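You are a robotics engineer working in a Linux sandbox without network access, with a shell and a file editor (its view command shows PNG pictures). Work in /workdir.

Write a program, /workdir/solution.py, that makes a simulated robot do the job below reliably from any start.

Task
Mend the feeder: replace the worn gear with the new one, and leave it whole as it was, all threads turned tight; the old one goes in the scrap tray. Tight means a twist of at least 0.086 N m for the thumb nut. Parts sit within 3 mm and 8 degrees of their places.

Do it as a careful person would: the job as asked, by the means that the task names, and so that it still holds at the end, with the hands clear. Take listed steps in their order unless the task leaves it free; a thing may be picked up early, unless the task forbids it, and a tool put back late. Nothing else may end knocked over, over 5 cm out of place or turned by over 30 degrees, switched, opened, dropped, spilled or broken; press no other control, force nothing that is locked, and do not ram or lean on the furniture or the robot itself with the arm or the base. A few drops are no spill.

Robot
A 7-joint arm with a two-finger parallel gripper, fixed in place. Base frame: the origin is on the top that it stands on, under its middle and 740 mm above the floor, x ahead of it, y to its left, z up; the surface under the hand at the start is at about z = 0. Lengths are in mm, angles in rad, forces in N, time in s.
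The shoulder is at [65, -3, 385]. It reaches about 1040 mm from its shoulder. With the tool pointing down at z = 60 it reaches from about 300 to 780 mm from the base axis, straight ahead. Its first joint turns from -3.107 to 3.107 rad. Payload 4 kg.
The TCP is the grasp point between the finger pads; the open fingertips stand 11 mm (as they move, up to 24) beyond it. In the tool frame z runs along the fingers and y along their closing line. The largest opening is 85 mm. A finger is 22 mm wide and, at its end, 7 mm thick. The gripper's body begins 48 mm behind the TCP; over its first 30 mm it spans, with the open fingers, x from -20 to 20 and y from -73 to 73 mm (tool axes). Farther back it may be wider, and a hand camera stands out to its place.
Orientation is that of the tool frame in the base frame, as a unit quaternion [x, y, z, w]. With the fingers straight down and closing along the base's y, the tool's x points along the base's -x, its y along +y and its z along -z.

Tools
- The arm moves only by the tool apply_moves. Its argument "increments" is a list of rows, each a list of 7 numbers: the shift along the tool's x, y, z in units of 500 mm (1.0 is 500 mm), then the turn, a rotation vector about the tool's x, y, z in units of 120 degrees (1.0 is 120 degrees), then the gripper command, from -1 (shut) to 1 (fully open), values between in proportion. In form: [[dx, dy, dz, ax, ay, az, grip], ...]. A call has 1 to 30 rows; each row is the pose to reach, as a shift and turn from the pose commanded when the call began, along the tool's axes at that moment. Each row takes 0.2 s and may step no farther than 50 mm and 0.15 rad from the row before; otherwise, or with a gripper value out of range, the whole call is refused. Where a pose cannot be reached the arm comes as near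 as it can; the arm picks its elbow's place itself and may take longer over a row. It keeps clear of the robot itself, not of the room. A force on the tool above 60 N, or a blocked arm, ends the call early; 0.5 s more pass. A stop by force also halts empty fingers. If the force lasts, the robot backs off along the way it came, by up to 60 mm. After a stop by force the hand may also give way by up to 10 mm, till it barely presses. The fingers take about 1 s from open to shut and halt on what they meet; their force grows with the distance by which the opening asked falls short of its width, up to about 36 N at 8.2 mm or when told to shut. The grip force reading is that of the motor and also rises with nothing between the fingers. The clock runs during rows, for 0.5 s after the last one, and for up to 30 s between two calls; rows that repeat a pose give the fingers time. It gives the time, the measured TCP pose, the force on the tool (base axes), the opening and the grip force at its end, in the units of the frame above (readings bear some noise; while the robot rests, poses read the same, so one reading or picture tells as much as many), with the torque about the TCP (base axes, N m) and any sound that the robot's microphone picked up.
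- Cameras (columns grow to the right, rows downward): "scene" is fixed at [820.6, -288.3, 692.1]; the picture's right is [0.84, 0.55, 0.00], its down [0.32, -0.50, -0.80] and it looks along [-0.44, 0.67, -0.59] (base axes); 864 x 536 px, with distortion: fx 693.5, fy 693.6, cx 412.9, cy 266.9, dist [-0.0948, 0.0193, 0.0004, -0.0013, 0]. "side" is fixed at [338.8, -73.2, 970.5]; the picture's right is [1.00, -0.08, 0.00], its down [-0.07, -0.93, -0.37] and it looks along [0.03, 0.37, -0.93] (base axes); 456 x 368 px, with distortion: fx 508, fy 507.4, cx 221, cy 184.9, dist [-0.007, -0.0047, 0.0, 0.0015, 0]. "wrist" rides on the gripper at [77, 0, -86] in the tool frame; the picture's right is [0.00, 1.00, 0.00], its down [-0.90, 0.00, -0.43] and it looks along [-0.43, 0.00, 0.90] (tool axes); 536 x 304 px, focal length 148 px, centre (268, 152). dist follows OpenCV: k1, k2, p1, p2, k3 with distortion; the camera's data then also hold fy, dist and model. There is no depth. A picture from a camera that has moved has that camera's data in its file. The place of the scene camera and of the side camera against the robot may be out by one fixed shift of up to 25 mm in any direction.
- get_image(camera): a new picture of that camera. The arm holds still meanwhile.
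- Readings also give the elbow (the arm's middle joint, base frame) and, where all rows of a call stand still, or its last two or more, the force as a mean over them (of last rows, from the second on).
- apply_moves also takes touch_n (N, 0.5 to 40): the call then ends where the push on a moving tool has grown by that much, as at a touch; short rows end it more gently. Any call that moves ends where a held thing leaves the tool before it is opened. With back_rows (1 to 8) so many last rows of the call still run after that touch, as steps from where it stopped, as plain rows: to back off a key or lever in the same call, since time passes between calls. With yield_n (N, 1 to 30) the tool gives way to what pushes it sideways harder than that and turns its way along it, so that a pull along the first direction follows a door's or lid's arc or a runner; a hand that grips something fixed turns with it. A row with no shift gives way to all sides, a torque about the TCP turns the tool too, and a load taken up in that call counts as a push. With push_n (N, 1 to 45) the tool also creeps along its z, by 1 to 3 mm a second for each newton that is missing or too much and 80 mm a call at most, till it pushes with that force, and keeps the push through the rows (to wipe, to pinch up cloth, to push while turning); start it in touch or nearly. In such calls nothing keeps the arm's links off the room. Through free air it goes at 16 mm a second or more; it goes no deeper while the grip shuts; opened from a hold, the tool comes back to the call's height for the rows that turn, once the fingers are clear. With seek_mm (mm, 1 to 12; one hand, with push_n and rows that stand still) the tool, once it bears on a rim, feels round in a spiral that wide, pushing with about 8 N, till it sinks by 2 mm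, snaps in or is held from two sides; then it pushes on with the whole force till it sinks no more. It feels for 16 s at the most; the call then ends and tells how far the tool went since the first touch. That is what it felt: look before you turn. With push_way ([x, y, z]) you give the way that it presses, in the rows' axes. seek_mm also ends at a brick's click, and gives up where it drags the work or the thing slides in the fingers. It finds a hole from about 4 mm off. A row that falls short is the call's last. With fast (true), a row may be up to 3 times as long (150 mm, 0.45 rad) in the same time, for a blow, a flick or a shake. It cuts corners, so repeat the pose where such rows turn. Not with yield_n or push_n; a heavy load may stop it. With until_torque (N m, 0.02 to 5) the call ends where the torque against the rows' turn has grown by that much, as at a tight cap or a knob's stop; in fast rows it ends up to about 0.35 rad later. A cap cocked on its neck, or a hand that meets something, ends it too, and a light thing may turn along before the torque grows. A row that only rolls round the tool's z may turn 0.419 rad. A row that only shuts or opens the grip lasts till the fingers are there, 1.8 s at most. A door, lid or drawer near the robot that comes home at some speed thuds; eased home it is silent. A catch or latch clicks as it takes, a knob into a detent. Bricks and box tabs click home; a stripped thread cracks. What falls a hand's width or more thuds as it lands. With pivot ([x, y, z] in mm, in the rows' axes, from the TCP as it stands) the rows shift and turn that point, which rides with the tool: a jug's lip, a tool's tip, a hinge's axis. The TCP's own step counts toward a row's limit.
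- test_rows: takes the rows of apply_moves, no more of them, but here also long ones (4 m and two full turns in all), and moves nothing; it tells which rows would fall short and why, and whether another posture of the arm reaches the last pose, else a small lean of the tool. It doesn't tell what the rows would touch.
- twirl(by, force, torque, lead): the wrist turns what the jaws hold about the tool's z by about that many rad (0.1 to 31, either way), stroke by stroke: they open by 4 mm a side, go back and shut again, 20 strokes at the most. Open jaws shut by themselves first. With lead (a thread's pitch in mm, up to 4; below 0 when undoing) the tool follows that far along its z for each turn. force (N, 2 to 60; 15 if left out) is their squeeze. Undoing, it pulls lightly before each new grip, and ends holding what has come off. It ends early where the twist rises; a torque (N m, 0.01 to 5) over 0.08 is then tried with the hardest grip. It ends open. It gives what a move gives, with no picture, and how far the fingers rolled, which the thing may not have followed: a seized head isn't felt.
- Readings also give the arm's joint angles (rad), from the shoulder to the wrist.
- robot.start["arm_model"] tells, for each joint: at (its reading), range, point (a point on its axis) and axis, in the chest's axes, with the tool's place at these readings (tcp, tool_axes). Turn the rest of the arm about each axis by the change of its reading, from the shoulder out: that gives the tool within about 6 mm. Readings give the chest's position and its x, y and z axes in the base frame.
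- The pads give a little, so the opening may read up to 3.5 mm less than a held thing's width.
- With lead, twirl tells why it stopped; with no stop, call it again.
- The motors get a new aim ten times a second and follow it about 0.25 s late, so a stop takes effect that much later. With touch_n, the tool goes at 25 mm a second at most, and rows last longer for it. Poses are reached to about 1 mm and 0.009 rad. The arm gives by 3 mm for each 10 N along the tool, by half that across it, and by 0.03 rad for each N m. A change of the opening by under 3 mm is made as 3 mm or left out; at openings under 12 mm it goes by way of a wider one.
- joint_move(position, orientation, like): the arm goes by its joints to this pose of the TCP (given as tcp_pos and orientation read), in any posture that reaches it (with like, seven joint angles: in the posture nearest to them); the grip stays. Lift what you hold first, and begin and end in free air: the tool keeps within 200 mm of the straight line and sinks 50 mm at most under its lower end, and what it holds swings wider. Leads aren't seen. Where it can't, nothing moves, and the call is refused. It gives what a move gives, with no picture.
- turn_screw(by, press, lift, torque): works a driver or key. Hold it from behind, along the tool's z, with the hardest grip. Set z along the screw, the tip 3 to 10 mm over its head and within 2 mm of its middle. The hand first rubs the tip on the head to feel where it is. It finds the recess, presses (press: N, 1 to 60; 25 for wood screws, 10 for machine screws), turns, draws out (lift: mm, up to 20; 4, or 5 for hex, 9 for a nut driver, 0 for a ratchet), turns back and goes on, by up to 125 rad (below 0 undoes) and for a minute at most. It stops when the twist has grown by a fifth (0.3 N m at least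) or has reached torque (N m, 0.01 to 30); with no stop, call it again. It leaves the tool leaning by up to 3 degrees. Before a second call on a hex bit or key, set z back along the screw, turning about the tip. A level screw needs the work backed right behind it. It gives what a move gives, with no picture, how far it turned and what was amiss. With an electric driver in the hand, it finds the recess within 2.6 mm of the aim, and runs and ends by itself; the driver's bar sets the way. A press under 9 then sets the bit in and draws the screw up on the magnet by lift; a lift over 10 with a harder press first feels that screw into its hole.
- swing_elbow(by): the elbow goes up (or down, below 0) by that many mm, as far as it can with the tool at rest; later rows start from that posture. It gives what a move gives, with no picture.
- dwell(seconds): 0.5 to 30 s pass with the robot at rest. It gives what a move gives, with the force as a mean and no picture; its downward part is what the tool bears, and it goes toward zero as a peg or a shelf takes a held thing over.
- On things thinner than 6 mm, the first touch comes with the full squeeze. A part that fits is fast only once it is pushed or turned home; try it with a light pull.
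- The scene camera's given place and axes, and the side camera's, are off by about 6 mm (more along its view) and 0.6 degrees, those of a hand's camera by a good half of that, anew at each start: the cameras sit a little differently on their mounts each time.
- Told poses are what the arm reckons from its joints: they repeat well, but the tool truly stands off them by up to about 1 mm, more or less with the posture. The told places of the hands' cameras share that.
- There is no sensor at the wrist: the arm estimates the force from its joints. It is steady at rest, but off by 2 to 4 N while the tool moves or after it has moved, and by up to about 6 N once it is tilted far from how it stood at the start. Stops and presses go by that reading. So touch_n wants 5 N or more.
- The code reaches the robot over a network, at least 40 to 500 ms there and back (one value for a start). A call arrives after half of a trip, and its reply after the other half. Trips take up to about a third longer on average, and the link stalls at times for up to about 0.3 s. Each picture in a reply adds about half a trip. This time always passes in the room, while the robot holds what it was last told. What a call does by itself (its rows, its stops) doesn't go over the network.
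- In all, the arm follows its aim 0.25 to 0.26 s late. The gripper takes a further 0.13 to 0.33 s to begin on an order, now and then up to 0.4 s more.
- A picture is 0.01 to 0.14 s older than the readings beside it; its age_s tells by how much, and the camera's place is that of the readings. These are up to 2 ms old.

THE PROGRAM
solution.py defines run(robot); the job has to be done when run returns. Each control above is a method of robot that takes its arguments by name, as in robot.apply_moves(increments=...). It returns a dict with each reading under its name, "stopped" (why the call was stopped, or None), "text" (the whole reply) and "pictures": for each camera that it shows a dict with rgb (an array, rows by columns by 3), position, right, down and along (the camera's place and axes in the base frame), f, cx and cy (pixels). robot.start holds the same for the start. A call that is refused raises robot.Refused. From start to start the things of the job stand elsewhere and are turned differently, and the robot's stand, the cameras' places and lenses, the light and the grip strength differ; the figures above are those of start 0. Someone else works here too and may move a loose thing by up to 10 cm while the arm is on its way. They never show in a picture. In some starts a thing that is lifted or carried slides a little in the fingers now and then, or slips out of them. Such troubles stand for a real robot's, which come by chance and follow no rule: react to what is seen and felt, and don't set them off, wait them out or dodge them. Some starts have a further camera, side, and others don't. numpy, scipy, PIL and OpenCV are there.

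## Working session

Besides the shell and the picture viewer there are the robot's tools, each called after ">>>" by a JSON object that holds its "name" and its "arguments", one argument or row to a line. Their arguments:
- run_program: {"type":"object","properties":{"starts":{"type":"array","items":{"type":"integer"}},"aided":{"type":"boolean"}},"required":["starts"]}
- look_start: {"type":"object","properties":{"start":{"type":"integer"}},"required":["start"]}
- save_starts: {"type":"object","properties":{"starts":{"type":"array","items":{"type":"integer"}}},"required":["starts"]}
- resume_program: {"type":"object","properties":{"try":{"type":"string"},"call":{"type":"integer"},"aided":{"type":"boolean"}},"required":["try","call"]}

Start 0 reads:
clock: 0.0
tcp_pos: [253.9, 384.0, 328.3]
orientation: [-0.001, 1.0, 0.001, 0.001]
contact_force: [0.0, 0.0, 0.0]
wrist_torque: [0.01, -0.06, -0.01]
grip_width: 85.0
finger_force: 0.0
joint angles: [1.044, 0.363, -0.079, 1.672, 0.031, 1.105, 2.012]
elbow: [139.9, 126.0, 777.9]
chest position: [0.0, -0.0, 384.8]
chest axes: [[1.0, -0.0002, 0.0], [0.0002, 1.0, 0.0], [0.0, 0.0, 1.0]]
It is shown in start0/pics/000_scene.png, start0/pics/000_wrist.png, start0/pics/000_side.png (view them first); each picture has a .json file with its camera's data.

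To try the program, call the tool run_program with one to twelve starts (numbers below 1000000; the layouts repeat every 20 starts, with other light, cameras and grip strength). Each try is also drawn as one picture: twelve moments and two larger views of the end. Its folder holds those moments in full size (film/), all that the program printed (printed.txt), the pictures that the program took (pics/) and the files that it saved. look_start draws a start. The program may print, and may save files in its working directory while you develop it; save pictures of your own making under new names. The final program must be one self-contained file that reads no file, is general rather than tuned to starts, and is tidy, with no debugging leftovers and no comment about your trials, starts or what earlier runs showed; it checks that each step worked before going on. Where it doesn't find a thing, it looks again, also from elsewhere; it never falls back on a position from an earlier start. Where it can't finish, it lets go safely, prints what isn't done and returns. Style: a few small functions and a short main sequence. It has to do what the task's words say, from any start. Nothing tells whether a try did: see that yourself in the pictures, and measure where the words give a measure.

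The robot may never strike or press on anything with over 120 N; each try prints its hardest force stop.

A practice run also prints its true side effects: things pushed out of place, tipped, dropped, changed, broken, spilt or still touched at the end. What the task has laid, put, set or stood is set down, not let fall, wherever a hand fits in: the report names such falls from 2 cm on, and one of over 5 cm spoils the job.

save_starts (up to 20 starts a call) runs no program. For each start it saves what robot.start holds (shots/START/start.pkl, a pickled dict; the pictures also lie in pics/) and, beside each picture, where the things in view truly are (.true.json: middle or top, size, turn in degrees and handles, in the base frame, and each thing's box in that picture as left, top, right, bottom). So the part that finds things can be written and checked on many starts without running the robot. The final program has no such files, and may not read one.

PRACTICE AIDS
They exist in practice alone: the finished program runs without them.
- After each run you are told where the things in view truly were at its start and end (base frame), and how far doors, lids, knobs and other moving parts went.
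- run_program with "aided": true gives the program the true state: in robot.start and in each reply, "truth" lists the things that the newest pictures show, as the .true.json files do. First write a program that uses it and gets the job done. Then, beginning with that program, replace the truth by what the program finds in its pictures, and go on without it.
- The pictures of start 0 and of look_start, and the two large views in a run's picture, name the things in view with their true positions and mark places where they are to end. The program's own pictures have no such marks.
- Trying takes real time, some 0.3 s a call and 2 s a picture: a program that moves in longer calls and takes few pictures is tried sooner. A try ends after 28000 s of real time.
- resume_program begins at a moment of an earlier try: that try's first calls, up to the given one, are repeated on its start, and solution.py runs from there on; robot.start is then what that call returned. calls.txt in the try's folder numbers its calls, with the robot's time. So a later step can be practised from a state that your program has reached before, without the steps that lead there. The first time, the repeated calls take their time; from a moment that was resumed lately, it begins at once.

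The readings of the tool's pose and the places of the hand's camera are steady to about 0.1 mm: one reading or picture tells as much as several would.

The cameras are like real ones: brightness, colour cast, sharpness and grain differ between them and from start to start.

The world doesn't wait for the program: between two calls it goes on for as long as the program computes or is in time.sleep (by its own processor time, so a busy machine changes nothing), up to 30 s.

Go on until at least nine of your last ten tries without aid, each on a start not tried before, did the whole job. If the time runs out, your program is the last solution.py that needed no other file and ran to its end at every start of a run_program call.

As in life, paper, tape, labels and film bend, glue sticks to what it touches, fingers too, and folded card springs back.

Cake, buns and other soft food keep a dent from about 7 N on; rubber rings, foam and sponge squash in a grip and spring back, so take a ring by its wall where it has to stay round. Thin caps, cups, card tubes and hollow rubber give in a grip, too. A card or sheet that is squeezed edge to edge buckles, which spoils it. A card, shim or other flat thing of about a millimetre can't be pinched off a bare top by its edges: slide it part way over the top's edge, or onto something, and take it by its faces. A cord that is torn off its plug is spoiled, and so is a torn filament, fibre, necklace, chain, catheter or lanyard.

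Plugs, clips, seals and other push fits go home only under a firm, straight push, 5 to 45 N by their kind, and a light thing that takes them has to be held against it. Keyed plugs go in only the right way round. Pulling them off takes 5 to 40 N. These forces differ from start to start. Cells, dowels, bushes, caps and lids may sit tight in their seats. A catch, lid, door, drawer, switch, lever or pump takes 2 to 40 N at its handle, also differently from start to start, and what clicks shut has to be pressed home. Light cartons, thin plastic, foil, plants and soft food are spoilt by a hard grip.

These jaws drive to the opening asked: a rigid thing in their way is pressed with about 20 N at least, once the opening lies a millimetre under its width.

```bash
cd /workdir; ls -laR . | head -50; cat start0/pics/*.json; nproc; python3 --version
```

```text
.:
total 16
drwxr-xr-x  4 agent agent 4096 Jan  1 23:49 .
drwxr-xr-x 22 root  root  4096 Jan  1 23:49 ..
drwxr-xr-x  2 agent agent 4096 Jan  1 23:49 pics
drwxr-xr-x  3 agent agent 4096 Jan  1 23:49 start0

./pics:
total 8
drwxr-xr-x 2 agent agent 4096 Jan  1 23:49 .
drwxr-xr-x 4 agent agent 4096 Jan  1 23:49 ..

./start0:
total 12
drwxr-xr-x 3 agent agent 4096 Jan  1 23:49 .
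drwxr-xr-x 4 agent agent 4096 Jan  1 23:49 ..
drwxr-xr-x 2 agent agent 4096 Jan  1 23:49 pics

./start0/pics:
total 1068
drwxr-xr-x 2 agent agent   4096 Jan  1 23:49 .
drwxr-xr-x 3 agent agent   4096 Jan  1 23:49 ..
-rw-r--r-- 1 agent agent    274 Jan  1  1970 000_scene.json
-rw-r--r-- 1 agent agent 574452 Jan  1  1970 000_scene.png
-rw-r--r-- 1 agent agent    269 Jan  1  1970 000_side.json
-rw-r--r-- 1 agent agent 247123 Jan  1  1970 000_side.png
-rw-r--r-- 1 agent agent    192 Jan  1  1970 000_wrist.json
-rw-r--r-- 1 agent agent 242399 Jan  1  1970 000_wrist.png
{"position": [820.6, -288.3, 692.1], "right": [0.8377, 0.5462, 0.0], "down": [0.3246, -0.4979, -0.8042], "along": [-0.4392, 0.6737, -0.5944], "f": 693.5, "cx": 412.9, "cy": 266.9, "fy": 693.6, "dist": [-0.0948, 0.0193, 0.0004, -0.0013, 0], "model": "radial", "age_s": 0.084}{"position": [338.8, -73.2, 970.5], "right": [0.9969, -0.0791, 0.0], "down": [-0.0736, -0.9268, -0.3682], "along": [0.0291, 0.367, -0.9297], "f": 508.0, "cx": 221.0, "cy": 184.9, "fy": 507.4, "dist": [-0.007, -0.0047, 0.0, 0.0015, 0], "model": "radial", "age_s": 0.078}{"position": [176.4, 383.5, 413.7], "right": [-0.0033, 1.0, 0.0028], "down": [0.9025, 0.0018, 0.4306], "along": [0.4306, 0.0039, -0.9025], "f": 147.7, "cx": 268.0, "cy": 152.0, "age_s": 0.071}2
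Python 3.13.15
```

View /workdir/start0/pics/000_scene.png

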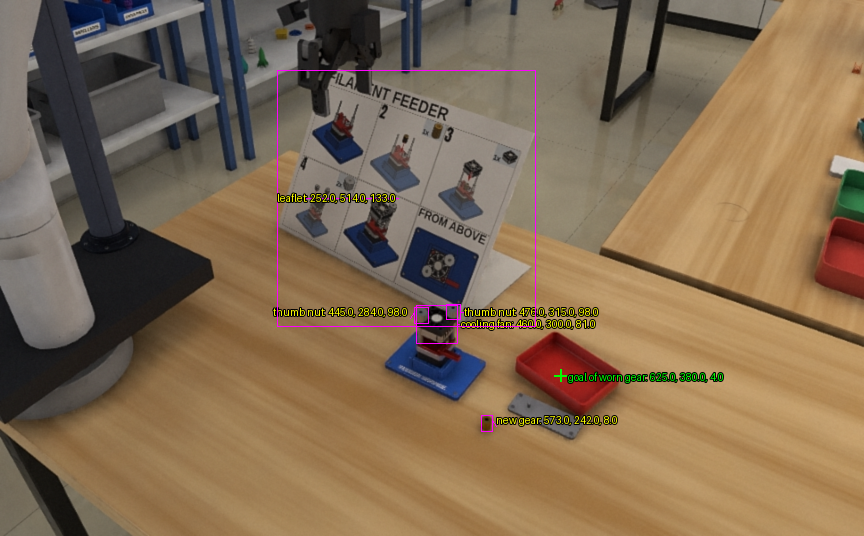

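View /workdir/start0/pics/000_wrist.png

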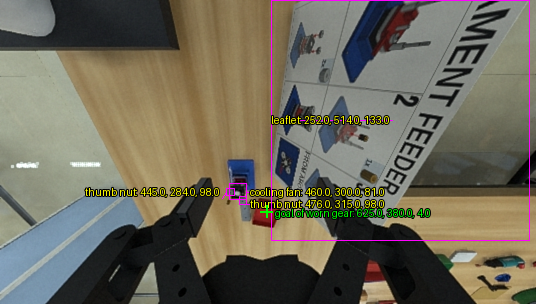

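View /workdir/start0/pics/000_side.png

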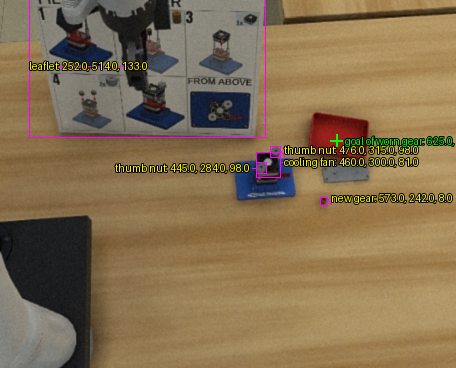

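>>> {"name": "save_starts", "arguments": {
  "starts": [0,1,2,3,4,5,6,7,8,9,10,11,12,13,14,15,16,17,18,19]
}}

```text
shots/0: start.pkl, pics/000_scene.true.json, pics/000_wrist.true.json, pics/000_side.true.json
shots/1: start.pkl, pics/000_scene.true.json, pics/000_wrist.true.json, pics/000_side.true.json
shots/2: start.pkl, pics/000_scene.true.json, pics/000_wrist.true.json, pics/000_side.true.json
shots/3: start.pkl, pics/000_scene.true.json, pics/000_wrist.true.json, pics/000_side.true.json
shots/4: start.pkl, pics/000_scene.true.json, pics/000_wrist.true.json, pics/000_side.true.json
shots/5: start.pkl, pics/000_scene.true.json, pics/000_wrist.true.json, pics/000_side.true.json
shots/6: start.pkl, pics/000_scene.true.json, pics/000_wrist.true.json, pics/000_side.true.json
shots/7: start.pkl, pics/000_scene.true.json, pics/000_wrist.true.json, pics/000_side.true.json
shots/8: start.pkl, pics/000_scene.true.json, pics/000_wrist.true.json, pics/000_side.true.json
shots/9: start.pkl, pics/000_scene.true.json, pics/000_wrist.true.json, pics/000_side.true.json
shots/10: start.pkl, pics/000_scene.true.json, pics/000_wrist.true.json, pics/000_side.true.json
shots/11: start.pkl, pics/000_scene.true.json, pics/000_wrist.true.json, pics/000_side.true.json
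shots/12: start.pkl, pics/000_scene.true.json, pics/000_wrist.true.json, pics/000_side.true.json
shots/13: start.pkl, pics/000_scene.true.json, pics/000_wrist.true.json, pics/000_side.true.json
shots/14: start.pkl, pics/000_scene.true.json, pics/000_wrist.true.json, pics/000_side.true.json
shots/15: start.pkl, pics/000_scene.true.json, pics/000_wrist.true.json, pics/000_side.true.json
shots/16: start.pkl, pics/000_scene.true.json, pics/000_wrist.true.json, pics/000_side.true.json
shots/17: start.pkl, pics/000_scene.true.json, pics/000_wrist.true.json, pics/000_side.true.json
shots/18: start.pkl, pics/000_scene.true.json, pics/000_wrist.true.json, pics/000_side.true.json
shots/19: start.pkl, pics/000_scene.true.json, pics/000_wrist.true.json, pics/000_side.true.json
```

```bash
cd /workdir; ls -R shots | head -40; cat shots/0/pics/*.true.json
```

```text
shots:
0
1
10
11
12
13
14
15
16
17
18
19
2
3
4
5
6
7
8
9

shots/0:
pics
start.pkl

shots/0/pics:
000_scene.json
000_scene.png
000_scene.true.json
000_side.json
000_side.png
000_side.true.json
000_wrist.json
000_wrist.png
000_wrist.true.json

shots/1:
pics
start.pkl
{"time_s": 0.0, "things": [{"name": "new gear", "centre": [573.0, 242.0, 8.0], "size": [11.0, 11.0, 15.0], "yaw": 66.0, "tilt": 0, "foot_top_z": [0.0, 15.0], "box": [481, 415, 492, 431]}, {"name": "cooling fan", "centre": [460.0, 300.0, 81.0], "size": [40.0, 40.0, 21.0], "yaw": 0.0, "tilt": 0, "foot_top_z": [70.0, 91.0], "box": [416, 305, 457, 343]}, {"name": "thumb nut", "centre": [476.0, 315.0, 98.0], "size": [17.0, 18.0, 14.0], "yaw": 0.0, "tilt": 0, "foot_top_z": [91.0, 105.0], "box": [446, 304, 460, 319]}, {"name": "thumb nut", "centre": [445.0, 284.0, 98.0], "size": [17.0, 18.0, 14.0], "yaw": 0.0, "tilt": 0, "foot_top_z": [91.0, 105.0], "box": [414, 307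, 428, 323]}, {"name": "scrap tray", "top": [625.0, 380.0, 4.0], "size": [110.0, 80.0], "yaw": 165.0}, {"name": "leaflet", "centre": [252.0, 514.0, 133.0], "size": [420.0, 193.0, 265.0], "yaw": -6.0, "tilt": 0, "foot_top_z": [0.0, 265.0], "box": [277, 70, 535, 326]}]}{"time_s": 0.0, "things": [{"name": "new gear", "centre": [573.0, 242.0, 8.0], "size": [11.0, 11.0, 15.0], "yaw": 66.0, "tilt": 0, "foot_top_z": [0.0, 15.0], "box": [320, 197, 327, 205]}, {"name": "cooling fan", "centre": [460.0, 300.0, 81.0], "size": [40.0, 40.0, 21.0], "yaw": 0.0, "tilt": 0, "foot_top_z": [70.0, 91.0], "box": [256, 152, 280, 177]}, {"name": "thumb nut", "centre": [476.0, 315.0, 98.0], "size": [17.0, 18.0, 14.0], "yaw": 0.0, "tilt": 0, "foot_top_z": [91.0, 105.0], "box": [270, 146, 280, 157]}, {"name": "thumb nut", "centre": [445.0, 284.0, 98.0], "size": [17.0, 18.0, 14.0], "yaw": 0.0, "tilt": 0, "foot_top_z": [91.0, 105.0], "box": [256, 162, 266, 173]}, {"name": "scrap tray", "top": [625.0, 380.0, 4.0], "size": [110.0, 80.0], "yaw": 165.0}, {"name": "leaflet", "centre": [252.0, 514.0, 133.0], "size": [420.0, 193.0, 265.0], "yaw": -6.0, "tilt": 0, "foot_top_z": [0.0, 265.0], "box": [29, -9, 265, 137]}]}{"time_s": 0.0, "things": [{"name": "new gear", "centre": [573.0, 242.0, 8.0], "size": [11.0, 11.0, 15.0], "yaw": 66.0, "tilt": 0, "foot_top_z": [0.0, 15.0]}, {"name": "cooling fan", "centre": [460.0, 300.0, 81.0], "size": [40.0, 40.0, 21.0], "yaw": 0.0, "tilt": 0, "foot_top_z": [70.0, 91.0], "box": [229, 183, 246, 199]}, {"name": "thumb nut", "centre": [476.0, 315.0, 98.0], "size": [17.0, 18.0, 14.0], "yaw": 0.0, "tilt": 0, "foot_top_z": [91.0, 105.0], "box": [239, 196, 246, 204]}, {"name": "thumb nut", "centre": [445.0, 284.0, 98.0], "size": [17.0, 18.0, 14.0], "yaw": 0.0, "tilt": 0, "foot_top_z":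 [91.0, 105.0], "box": [226, 188, 234, 195]}, {"name": "scrap tray", "top": [625.0, 380.0, 4.0], "size": [110.0, 80.0], "yaw": 165.0}, {"name": "leaflet", "centre": [252.0, 514.0, 133.0], "size": [420.0, 193.0, 265.0], "yaw": -6.0, "tilt": 0, "foot_top_z": [0.0, 265.0], "box": [271, 0, 529, 240]}]}
```

```bash
cd /workdir; cat > /tmp/a.py <<'E'
import pickle, json, numpy as np
np.set_printoptions(precision=3, suppress=True, linewidth=200)
s=pickle.load(open('shots/0/start.pkl','rb'))
for k,v in s.items():
    if k=='pictures':
        for c,p in v.items(): print(c,{a:(b.shape if a=='rgb' else b) for a,b in p.items()})
    else: print(k,v)
for i in range(20):
    s=pickle.load(open(f'shots/{i}/start.pkl','rb'))
    t=json.load(open(f'shots/{i}/pics/000_scene.true.json'))
    print(i,s['tcp_pos'],s['orientation'],[ (c,p['rgb'].shape[:2],round(p['f'])) for c,p in s['pictures'].items()], s['pictures']['scene']['position'])
    for th in t['things']:
        print('    ',th['name'],th.get('centre',th.get('top')),th['size'],th['yaw'],th.get('foot_top_z'),th.get('box'))
E
python3 /tmp/a.py
```

```text
stopped None
text clock: 0.0
tcp_pos: [253.9, 384.0, 328.3]
orientation: [-0.001, 1.0, 0.001, 0.001]
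contact_force: [0.0, 0.0, 0.0]
wrist_torque: [0.01, -0.06, -0.01]
grip_width: 85.0
finger_force: 0.0
joint angles: [1.044, 0.363, -0.079, 1.672, 0.031, 1.105, 2.012]
elbow: [139.9, 126.0, 777.9]
chest position: [0.0, -0.0, 384.8]
chest axes: [[1.0, -0.0002, 0.0], [0.0002, 1.0, 0.0], [0.0, 0.0, 1.0]]
clock 0.0
tcp_pos [253.9, 384.0, 328.3]
orientation [-0.001, 1.0, 0.001, 0.001]
contact_force [0.0, 0.0, 0.0]
wrist_torque [0.01, -0.06, -0.01]
grip_width 85.0
finger_force 0.0
joint angles [1.044, 0.363, -0.079, 1.672, 0.031, 1.105, 2.012]
elbow [139.9, 126.0, 777.9]
chest position [0.0, -0.0, 384.8]
chest axes [[1.0, -0.0002, 0.0], [0.0002, 1.0, 0.0], [0.0, 0.0, 1.0]]
scene {'position': array([ 820.6, -288.3,  692.1]), 'right': array([0.838, 0.546, 0.   ]), 'down': array([ 0.325, -0.498, -0.804]), 'along': array([-0.439,  0.674, -0.594]), 'f': 693.5, 'cx': 412.9, 'cy': 266.9, 'fy': 693.6, 'dist': array([-0.095,  0.019,  0.   , -0.001,  0.   ]), 'model': 'radial', 'age_s': 0.084, 'rgb': (536, 864, 3)}
wrist {'position': array([176.4, 383.5, 413.7]), 'right': array([-0.003,  1.   ,  0.003]), 'down': array([0.902, 0.002, 0.431]), 'along': array([ 0.431,  0.004, -0.902]), 'f': 147.7, 'cx': 268.0, 'cy': 152.0, 'age_s': 0.071, 'rgb': (304, 536, 3)}
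side {'position': array([338.8, -73.2, 970.5]), 'right': array([ 0.997, -0.079,  0.   ]), 'down': array([-0.074, -0.927, -0.368]), 'along': array([ 0.029,  0.367, -0.93 ]), 'f': 508.0, 'cx': 221.0, 'cy': 184.9, 'fy': 507.4, 'dist': array([-0.007, -0.005,  0.   ,  0.002,  0.   ]), 'model': 'radial', 'age_s': 0.078, 'rgb': (368, 456, 3)}
arm_model {'at': [1.04371, 0.36355, -0.07784, 1.67237, 0.03107, 1.10444, 2.01306], 'range': [[-3.05433, 3.05433], [-2.19911, 2.19911], [-3.05433, 3.05433], [0.03491, 2.53073], [-3.05433, 3.05433], [-2.04204, 2.04204], [-3.05433, 3.05433]], 'point': [[60.0, 0.0, -128.3], [64.6, -2.7, 0.0], [107.8, 58.8, 196.7], [139.7, 126.2, 393.5], [213.5, 297.6, 300.3], [253.7, 383.4, 252.9], [253.7, 383.8, 85.5]], 'axis': [[0.0, 0.0, 1.0], [-0.8643, 0.503, 0.0], [-0.1789, -0.3074, -0.9346], [-0.8982, 0.4387, 0.0277], [-0.3813, -0.8089, 0.4476], [-0.9046, 0.4263, -0.0001], [-0.0011, -0.002, 1.0]], 'slides': [False, False, False, False, False, False, False], 'tcp': [253.9, 384.1, -56.6], 'tool_axes': [[-1.0, -0.0019, -0.0011], [-0.0019, 1.0, 0.002], [0.0011, 0.002, -1.0]]}
0 [253.9, 384.0, 328.3] [-0.001, 1.0, 0.001, 0.001] [('scene', (536, 864), 694), ('wrist', (304, 536), 148), ('side', (368, 456), 508)] [ 820.6 -288.3  692.1]
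     new gear [573.0, 242.0, 8.0] [11.0, 11.0, 15.0] 66.0 [0.0, 15.0] [481, 415, 492, 431]
     cooling fan [460.0, 300.0, 81.0] [40.0, 40.0, 21.0] 0.0 [70.0, 91.0] [416, 305, 457, 343]
     thumb nut [476.0, 315.0, 98.0] [17.0, 18.0, 14.0] 0.0 [91.0, 105.0] [446, 304, 460, 319]
     thumb nut [445.0, 284.0, 98.0] [17.0, 18.0, 14.0] 0.0 [91.0, 105.0] [414, 307, 428, 323]
     scrap tray [625.0, 380.0, 4.0] [110.0, 80.0] 165.0 None None
     leaflet [252.0, 514.0, 133.0] [420.0, 193.0, 265.0] -6.0 [0.0, 265.0] [277, 70, 535, 326]
1 [388.8, 376.5, 281.2] [0.0, 1.0, 0.0, 0.0] [('scene', (536, 864), 694), ('wrist', (304, 536), 148), ('side', (368, 456), 500)] [1009.5 -140.6  367. ]
     new gear [428.0, 386.0, 8.0] [11.0, 11.0, 15.0] 64.0 [0.0, 15.0] [509, 395, 520, 411]
     cooling fan [410.0, 300.0, 81.0] [40.0, 40.0, 21.0] 0.0 [70.0, 91.0] [424, 340, 473, 374]
     thumb nut [426.0, 315.0, 98.0] [17.0, 18.0, 14.0] 0.0 [91.0, 105.0] [459, 335, 476, 351]
     thumb nut [395.0, 284.0, 98.0] [17.0, 18.0, 14.0] 0.0 [91.0, 105.0] [421, 332, 437, 348]
     worn gear [410.0, 300.0, 59.0] [11.0, 11.0, 15.0] 0.0 [51.0, 66.0] [442, 372, 454, 383]
     scrap tray [522.0, 399.0, 4.0] [110.0, 80.0] -162.0 None None
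     leaflet [310.0, 579.0, 133.0] [420.0, 193.0, 265.0] 0.0 [0.0, 265.0] [430, 158, 726, 416]
     scrap tray [522.0, 399.0, 13.0] [120.0, 90.0, 25.0] -162.0 [0.0, 25.0] [514, 390, 645, 468]
2 [-218.1, 305.8, 385.7] [0.0, 1.0, -0.001, 0.0] [('scene', (536, 864), 694), ('wrist', (304, 536), 148), ('side', (368, 456), 455)] [818.7 577.2 335.4]
     new gear [124.0, 350.0, 8.0] [11.0, 11.0, 15.0] -2.0 [0.0, 15.0] [393, 413, 405, 431]
     cooling fan [7.0, 431.0, 81.0] [40.0, 40.0, 21.0] 45.0 [70.0, 91.0] [466, 322, 512, 351]
     thumb nut [7.0, 453.0, 98.0] [17.0, 18.0, 14.0] 45.0 [91.0, 105.0] [499, 316, 514, 330]
     thumb nut [7.0, 409.0, 98.0] [17.0, 18.0, 14.0] 45.0 [91.0, 105.0] [464, 314, 479, 329]
     worn gear [7.0, 431.0, 59.0] [11.0, 11.0, 15.0] 45.0 [51.0, 66.0] [483, 349, 494, 361]
     scrap tray [67.0, 640.0, 4.0] [110.0, 80.0] 45.0 None None
     leaflet [-276.0, 449.0, 133.0] [420.0, 193.0, 265.0] 60.0 [0.0, 265.0] [398, 166, 675, 382]
3 [-99.1, 449.4, 306.3] [-0.001, 1.0, 0.001, 0.0] [('scene', (536, 864), 642), ('wrist', (304, 536), 148), ('side', (368, 456), 503)] [878.4 490.9 620.7]
     new gear [161.0, 439.0, 8.0] [11.0, 11.0, 15.0] -26.0 [0.0, 15.0] [433, 327, 442, 341]
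     cooling fan [148.0, 573.0, 81.0] [40.0, 40.0, 21.0] 45.0 [70.0, 91.0] [515, 278, 556, 313]
     thumb nut [148.0, 595.0, 98.0] [17.0, 18.0, 14.0] 45.0 [91.0, 105.0] [546, 279, 560, 293]
     thumb nut [148.0, 551.0, 98.0] [17.0, 18.0, 14.0] 45.0 [91.0, 105.0] [514, 276, 528, 290]
     scrap tray [319.0, 610.0, 4.0] [110.0, 80.0] -71.0 None None
     leaflet [-137.0, 580.0, 133.0] [420.0, 193.0, 265.0] 31.0 [0.0, 265.0] [430, 58, 662, 316]
4 [477.5, 65.9, 367.2] [0.001, 1.0, 0.0, 0.0] [('scene', (536, 864), 694), ('wrist', (304, 536), 148), ('side', (368, 456), 508)] [ 979.  -101.1  691.4]
     new gear [654.0, 258.0, 8.0] [11.0, 11.0, 15.0] 81.0 [0.0, 15.0] [489, 429, 501, 445]
     cooling fan [510.0, 300.0, 81.0] [40.0, 40.0, 21.0] 0.0 [70.0, 91.0] [426, 288, 471, 330]
     thumb nut [526.0, 315.0, 98.0] [17.0, 18.0, 14.0] 0.0 [91.0, 105.0] [458, 292, 475, 308]
     thumb nut [495.0, 284.0, 98.0] [17.0, 18.0, 14.0] 0.0 [91.0, 105.0] [424, 288, 439, 304]
     scrap tray [651.0, 393.0, 4.0] [110.0, 80.0] 122.0 None None
5 [470.7, -4.5, 351.9] [0.0, 1.0, 0.0, 0.0] [('scene', (536, 864), 648), ('wrist', (304, 536), 148), ('side', (368, 456), 432)] [1223.9   90.6  566.9]
     new gear [734.0, 272.0, 8.0] [11.0, 11.0, 15.0] 114.0 [0.0, 15.0] [529, 481, 543, 500]
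     cooling fan [460.0, 250.0, 81.0] [40.0, 40.0, 21.0] 0.0 [70.0, 91.0] [462, 289, 495, 318]
     thumb nut [476.0, 265.0, 98.0] [17.0, 18.0, 14.0] 0.0 [91.0, 105.0] [484, 290, 498, 305]
     thumb nut [445.0, 234.0, 98.0] [17.0, 18.0, 14.0] 0.0 [91.0, 105.0] [459, 280, 472, 294]
     scrap tray [523.0, 141.0, 4.0] [110.0, 80.0] 107.0 None None
     scrap tray [523.0, 141.0, 13.0] [120.0, 90.0, 25.0] 107.0 [0.0, 25.0] [352, 341, 456, 412]
6 [479.2, 256.9, 333.5] [0.0, 1.0, 0.0, 0.0] [('scene', (536, 864), 669), ('wrist', (304, 536), 148), ('side', (368, 456), 508)] [ 709.5 -691.8  715.2]
     new gear [493.0, -180.0, 8.0] [11.0, 11.0, 15.0] 10.0 [0.0, 15.0] [430, 341, 440, 355]
     cooling fan [537.0, -113.0, 81.0] [40.0, 40.0, 21.0] -45.0 [70.0, 91.0] [468, 270, 509, 308]
     thumb nut [559.0, -113.0, 98.0] [17.0, 18.0, 14.0] -45.0 [91.0, 105.0] [499, 276, 514, 292]
     thumb nut [516.0, -113.0, 98.0] [17.0, 18.0, 14.0] -45.0 [91.0, 105.0] [466, 265, 482, 281]
     scrap tray [554.0, -272.0, 4.0] [110.0, 80.0] 27.0 None None
     leaflet [638.0, 117.0, 133.0] [420.0, 193.0, 265.0] -40.0 [0.0, 265.0] [476, 25, 787, 367]
7 [586.7, 138.8, 342.5] [0.001, 1.0, -0.001, -0.001] [('scene', (536, 864), 680), ('wrist', (304, 536), 148), ('side', (368, 456), 508)] [1053.5   25.   672.3]
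     new gear [603.0, 182.0, 8.0] [11.0, 11.0, 15.0] -64.0 [0.0, 15.0] [440, 399, 451, 416]
     cooling fan [510.0, 250.0, 81.0] [40.0, 40.0, 21.0] 0.0 [70.0, 91.0] [457, 279, 499, 319]
     thumb nut [526.0, 265.0, 98.0] [17.0, 18.0, 14.0] 0.0 [91.0, 105.0] [487, 286, 504, 303]
     thumb nut [494.0, 234.0, 98.0] [17.0, 18.0, 14.0] 0.0 [91.0, 105.0] [455, 273, 470, 290]
     scrap tray [662.0, 346.0, 4.0] [110.0, 80.0] 82.0 None None
     scrap tray [662.0, 346.0, 13.0] [120.0, 90.0, 25.0] 82.0 [0.0, 25.0] [535, 371, 657, 455]
8 [450.2, -303.2, 350.5] [-0.001, 1.0, 0.0, -0.001] [('scene', (536, 864), 683), ('wrist', (304, 536), 148), ('side', (368, 456), 434)] [ 691.  -639.5  783.3]
     new gear [639.0, -305.0, 8.0] [11.0, 11.0, 15.0] 89.0 [0.0, 15.0] [469, 458, 480, 474]
     cooling fan [573.0, -148.0, 81.0] [40.0, 40.0, 21.0] -45.0 [70.0, 91.0] [444, 294, 487, 336]
     thumb nut [595.0, -148.0, 98.0] [17.0, 18.0, 14.0] -45.0 [91.0, 105.0] [475, 303, 491, 319]
     thumb nut [551.0, -148.0, 98.0] [17.0, 18.0, 14.0] -45.0 [91.0, 105.0] [441, 293, 457, 309]
     scrap tray [735.0, -190.0, 4.0] [110.0, 80.0] 123.0 None None
9 [193.0, -387.7, 296.5] [0.0, 1.0, -0.001, 0.0] [('scene', (536, 864), 668), ('wrist', (304, 536), 148), ('side', (368, 456), 463)] [ 853.6 -913.1  359.1]
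     new gear [608.0, -213.0, 8.0] [11.0, 11.0, 15.0] -75.0 [0.0, 15.0] [522, 388, 533, 404]
     cooling fan [537.0, -184.0, 81.0] [40.0, 40.0, 21.0] -45.0 [70.0, 91.0] [466, 309, 507, 337]
     thumb nut [559.0, -184.0, 98.0] [17.0, 18.0, 14.0] -45.0 [91.0, 105.0] [495, 304, 510, 319]
     thumb nut [516.0, -184.0, 98.0] [17.0, 18.0, 14.0] -45.0 [91.0, 105.0] [464, 299, 478, 313]
     worn gear [537.0, -184.0, 59.0] [11.0, 11.0, 15.0] -45.0 [51.0, 66.0] [481, 336, 491, 345]
     scrap tray [746.0, -244.0, 4.0] [110.0, 80.0] -45.0 None None
10 [494.6, 136.3, 365.4] [0.0, 1.0, 0.0, 0.001] [('scene', (536, 864), 662), ('wrist', (304, 536), 148), ('side', (368, 456), 395)] [ 711.3 -567.9  710.1]
     new gear [349.0, -128.0, 8.0] [11.0, 11.0, 15.0] -37.0 [0.0, 15.0] [406, 330, 416, 345]
     cooling fan [431.0, -7.0, 81.0] [40.0, 40.0, 21.0] -45.0 [70.0, 91.0] [495, 257, 532, 292]
     thumb nut [453.0, -7.0, 98.0] [17.0, 18.0, 14.0] -45.0 [91.0, 105.0] [521, 263, 536, 278]
     thumb nut [409.0, -7.0, 98.0] [17.0, 18.0, 14.0] -45.0 [91.0, 105.0] [492, 250, 507, 265]
     scrap tray [640.0, -67.0, 4.0] [110.0, 80.0] -45.0 None None
     leaflet [482.0, 231.0, 133.0] [420.0, 193.0, 265.0] -37.0 [0.0, 265.0] [504, 21, 783, 350]
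     scrap tray [640.0, -67.0, 13.0] [120.0, 90.0, 25.0] -45.0 [0.0, 25.0] [578, 362, 684, 462]
11 [311.5, -441.1, 340.3] [0.0, 1.0, 0.0, 0.0] [('scene', (536, 864), 694), ('wrist', (304, 536), 148), ('side', (368, 456), 448)] [1123.9 -441.2  626.3]
     new gear [704.0, 30.0, 8.0] [11.0, 11.0, 15.0] 78.0 [0.0, 15.0] [654, 410, 668, 427]
     cooling fan [510.0, -100.0, 81.0] [40.0, 40.0, 21.0] 0.0 [70.0, 91.0] [470, 286, 514, 324]
     thumb nut [526.0, -85.0, 98.0] [17.0, 18.0, 14.0] 0.0 [91.0, 105.0] [502, 288, 517, 305]
     thumb nut [494.0, -116.0, 98.0] [17.0, 18.0, 14.0] 0.0 [91.0, 105.0] [468, 281, 483, 297]
     scrap tray [611.0, -206.0, 4.0] [110.0, 80.0] -89.0 None None
12 [474.4, 264.6, 379.4] [0.0, 1.0, 0.0, 0.0] [('scene', (536, 864), 604), ('wrist', (304, 536), 148), ('side', (368, 456), 462)] [ 869.4 -689.6  652.9]
     new gear [573.0, -263.0, 8.0] [11.0, 11.0, 15.0] -4.0 [0.0, 15.0] [439, 441, 449, 456]
     cooling fan [502.0, -78.0, 81.0] [40.0, 40.0, 21.0] -45.0 [70.0, 91.0] [464, 301, 496, 330]
     thumb nut [524.0, -78.0, 98.0] [17.0, 18.0, 14.0] -45.0 [91.0, 105.0] [486, 305, 499, 318]
     thumb nut [480.0, -78.0, 98.0] [17.0, 18.0, 14.0] -45.0 [91.0, 105.0] [462, 294, 474, 307]
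     scrap tray [711.0, -138.0, 4.0] [110.0, 80.0] -45.0 None None
     leaflet [570.0, 151.0, 133.0] [420.0, 193.0, 265.0] -29.0 [0.0, 265.0] [476, 115, 736, 399]
13 [541.2, -46.1, 308.3] [-0.001, 1.0, 0.0, 0.0] [('scene', (536, 864), 694), ('wrist', (304, 536), 148), ('side', (368, 456), 508)] [ 770.8 -104.2  812.5]
     new gear [406.0, 344.0, 8.0] [11.0, 11.0, 15.0] 89.0 [0.0, 15.0] [469, 294, 478, 306]
     cooling fan [410.0, 200.0, 81.0] [40.0, 40.0, 21.0] 0.0 [70.0, 91.0] [379, 312, 425, 357]
     thumb nut [426.0, 215.0, 98.0] [17.0, 18.0, 14.0] 0.0 [91.0, 105.0] [412, 318, 427, 335]
     thumb nut [395.0, 184.0, 98.0] [17.0, 18.0, 14.0] 0.0 [91.0, 105.0] [376, 317, 391, 335]
     scrap tray [538.0, 296.0, 4.0] [110.0, 80.0] -12.0 None None
14 [423.2, 330.2, 324.4] [-0.001, 1.0, 0.0, 0.0] [('scene', (536, 864), 694), ('wrist', (304, 536), 148), ('side', (368, 456), 427)] [ 779.7 -125.4  736.7]
     new gear [207.0, 248.0, 8.0] [11.0, 11.0, 15.0] -166.0 [0.0, 15.0] [361, 301, 371, 314]
     cooling fan [310.0, 250.0, 81.0] [40.0, 40.0, 21.0] 0.0 [70.0, 91.0] [389, 295, 432, 336]
     thumb nut [326.0, 265.0, 98.0] [17.0, 18.0, 14.0] 0.0 [91.0, 105.0] [420, 299, 434, 315]
     thumb nut [294.0, 234.0, 98.0] [17.0, 18.0, 14.0] 0.0 [91.0, 105.0] [386, 295, 400, 311]
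     scrap tray [500.0, 355.0, 4.0] [110.0, 80.0] 0.0 None None
     scrap tray [500.0, 355.0, 13.0] [120.0, 90.0, 25.0] 0.0 [0.0, 25.0] [508, 354, 621, 457]
     leaflet [227.0, 525.0, 133.0] [420.0, 193.0, 265.0] 1.0 [0.0, 265.0] [391, 35, 689, 353]
15 [240.3, 373.8, 328.5] [-0.001, 1.0, 0.0, 0.0] [('scene', (536, 864), 694), ('wrist', (304, 536), 148), ('side', (368, 456), 508)] [1040.9 -295.2  374.1]
     new gear [492.0, 353.0, 8.0] [11.0, 11.0, 15.0] 31.0 [0.0, 15.0] [497, 386, 507, 401]
     cooling fan [460.0, 250.0, 81.0] [40.0, 40.0, 21.0] 0.0 [70.0, 91.0] [403, 338, 449, 370]
     thumb nut [476.0, 265.0, 98.0] [17.0, 18.0, 14.0] 0.0 [91.0, 105.0] [437, 332, 452, 347]
     thumb nut [445.0, 234.0, 98.0] [17.0, 18.0, 14.0] 0.0 [91.0, 105.0] [399, 332, 416, 347]
     worn gear [460.0, 250.0, 59.0] [11.0, 11.0, 15.0] 0.0 [51.0, 66.0] [421, 370, 432, 379]
     scrap tray [650.0, 355.0, 4.0] [110.0, 80.0] 0.0 None None
     leaflet [342.0, 511.0, 133.0] [420.0, 193.0, 265.0] -4.0 [0.0, 265.0] [372, 163, 645, 401]
16 [536.4, -26.9, 326.9] [-0.002, 1.0, 0.0, -0.001] [('scene', (536, 864), 666), ('wrist', (304, 536), 148), ('side', (368, 456), 483)] [ 632.5 -920.2  326.2]
     new gear [666.0, -166.0, 8.0] [11.0, 11.0, 15.0] -27.0 [0.0, 15.0] [583, 403, 595, 420]
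     cooling fan [573.0, -148.0, 81.0] [40.0, 40.0, 21.0] -45.0 [70.0, 91.0] [490, 326, 537, 356]
     thumb nut [595.0, -148.0, 98.0] [17.0, 18.0, 14.0] -45.0 [91.0, 105.0] [524, 319, 540, 335]
     thumb nut [551.0, -148.0, 98.0] [17.0, 18.0, 14.0] -45.0 [91.0, 105.0] [487, 317, 503, 332]
     worn gear [573.0, -148.0, 59.0] [11.0, 11.0, 15.0] -45.0 [51.0, 66.0] [506, 355, 518, 366]
     scrap tray [551.0, -282.0, 4.0] [110.0, 80.0] 35.0 None None
     leaflet [648.0, 53.0, 133.0] [420.0, 193.0, 265.0] -51.0 [0.0, 265.0] [451, 165, 737, 423]
     scrap tray [551.0, -282.0, 13.0] [120.0, 90.0, 25.0] 35.0 [0.0, 25.0] [407, 406, 548, 481]
17 [459.7, 8.8, 387.8] [0.0, 1.0, 0.001, 0.0] [('scene', (536, 864), 639), ('wrist', (304, 536), 148), ('side', (368, 456), 508)] [957.2  35.2 662.9]
     new gear [450.0, 170.0, 8.0] [11.0, 11.0, 15.0] 135.0 [0.0, 15.0] [429, 382, 440, 397]
     cooling fan [360.0, 200.0, 81.0] [40.0, 40.0, 21.0] 0.0 [70.0, 91.0] [426, 281, 463, 317]
     thumb nut [376.0, 215.0, 98.0] [17.0, 18.0, 14.0] 0.0 [91.0, 105.0] [451, 287, 466, 302]
     thumb nut [345.0, 184.0, 98.0] [17.0, 18.0, 14.0] 0.0 [91.0, 105.0] [423, 274, 437, 289]
     scrap tray [550.0, 305.0, 4.0] [110.0, 80.0] 0.0 None None
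18 [507.6, 193.8, 302.3] [0.0, 1.0, 0.0, 0.0] [('scene', (536, 864), 694), ('wrist', (304, 536), 148), ('side', (368, 456), 508)] [ -4.7 -31.7 810.5]
     new gear [291.0, 343.0, 8.0] [11.0, 11.0, 15.0] -121.0 [0.0, 15.0] [340, 394, 350, 408]
     cooling fan [460.0, 300.0, 81.0] [40.0, 40.0, 21.0] 0.0 [70.0, 91.0] [433, 294, 475, 331]
     thumb nut [476.0, 315.0, 98.0] [17.0, 18.0, 14.0] 0.0 [91.0, 105.0] [446, 281, 460, 296]
     thumb nut [445.0, 284.0, 98.0] [17.0, 18.0, 14.0] 0.0 [91.0, 105.0] [449, 306, 463, 322]
     scrap tray [441.0, 194.0, 4.0] [110.0, 80.0] 174.0 None None
     scrap tray [441.0, 194.0, 13.0] [120.0, 90.0, 25.0] 174.0 [0.0, 25.0] [449, 344, 531, 443]
     leaflet [360.0, 503.0, 133.0] [420.0, 193.0, 265.0] -1.0 [0.0, 265.0] [103, 86, 445, 444]
19 [424.1, 188.9, 293.9] [0.0, 1.0, 0.0, 0.0] [('scene', (536, 864), 694), ('wrist', (304, 536), 148), ('side', (368, 456), 496)] [ 951.7 -319.   439. ]
     new gear [382.0, 281.0, 8.0] [11.0, 11.0, 15.0] 146.0 [0.0, 15.0] [391, 370, 400, 385]
     cooling fan [510.0, 300.0, 81.0] [40.0, 40.0, 21.0] 0.0 [70.0, 91.0] [460, 331, 507, 367]
     thumb nut [526.0, 315.0, 98.0] [17.0, 18.0, 14.0] 0.0 [91.0, 105.0] [494, 326, 510, 342]
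     thumb nut [495.0, 284.0, 98.0] [17.0, 18.0, 14.0] 0.0 [91.0, 105.0] [458, 328, 474, 344]
     worn gear [510.0, 300.0, 59.0] [11.0, 11.0, 15.0] 0.0 [51.0, 66.0] [478, 364, 488, 373]
     scrap tray [650.0, 382.0, 4.0] [110.0, 80.0] 4.0 None None
     scrap tray [650.0, 382.0, 13.0] [120.0, 90.0, 25.0] 4.0 [0.0, 25.0] [557, 372, 678, 449]
     leaflet [323.0, 544.0, 133.0] [420.0, 193.0, 265.0] -7.0 [0.0, 265.0] [352, 137, 618, 374]
```

```bash
cd /workdir; cat > /tmp/b.py <<'E'
import cv2, numpy as np
im=cv2.imread('shots/0/pics/000_scene.png')
cv2.imwrite('/tmp/c1.png',cv2.resize(im[280:450,370:640],None,fx=5,fy=5,interpolation=cv2.INTER_CUBIC))
cv2.imwrite('/tmp/c2.png',cv2.resize(im[60:330,270:545],None,fx=4,fy=4,interpolation=cv2.INTER_CUBIC))
ims=[cv2.resize(cv2.imread(f'shots/{i}/pics/000_scene.png'),(480,300)) for i in range(20)]
cv2.imwrite('/tmp/all.png',np.vstack([np.hstack(ims[r*4:r*4+4]) for r in range(5)]))
E
python3 /tmp/b.py
```

```text
(no output)
```

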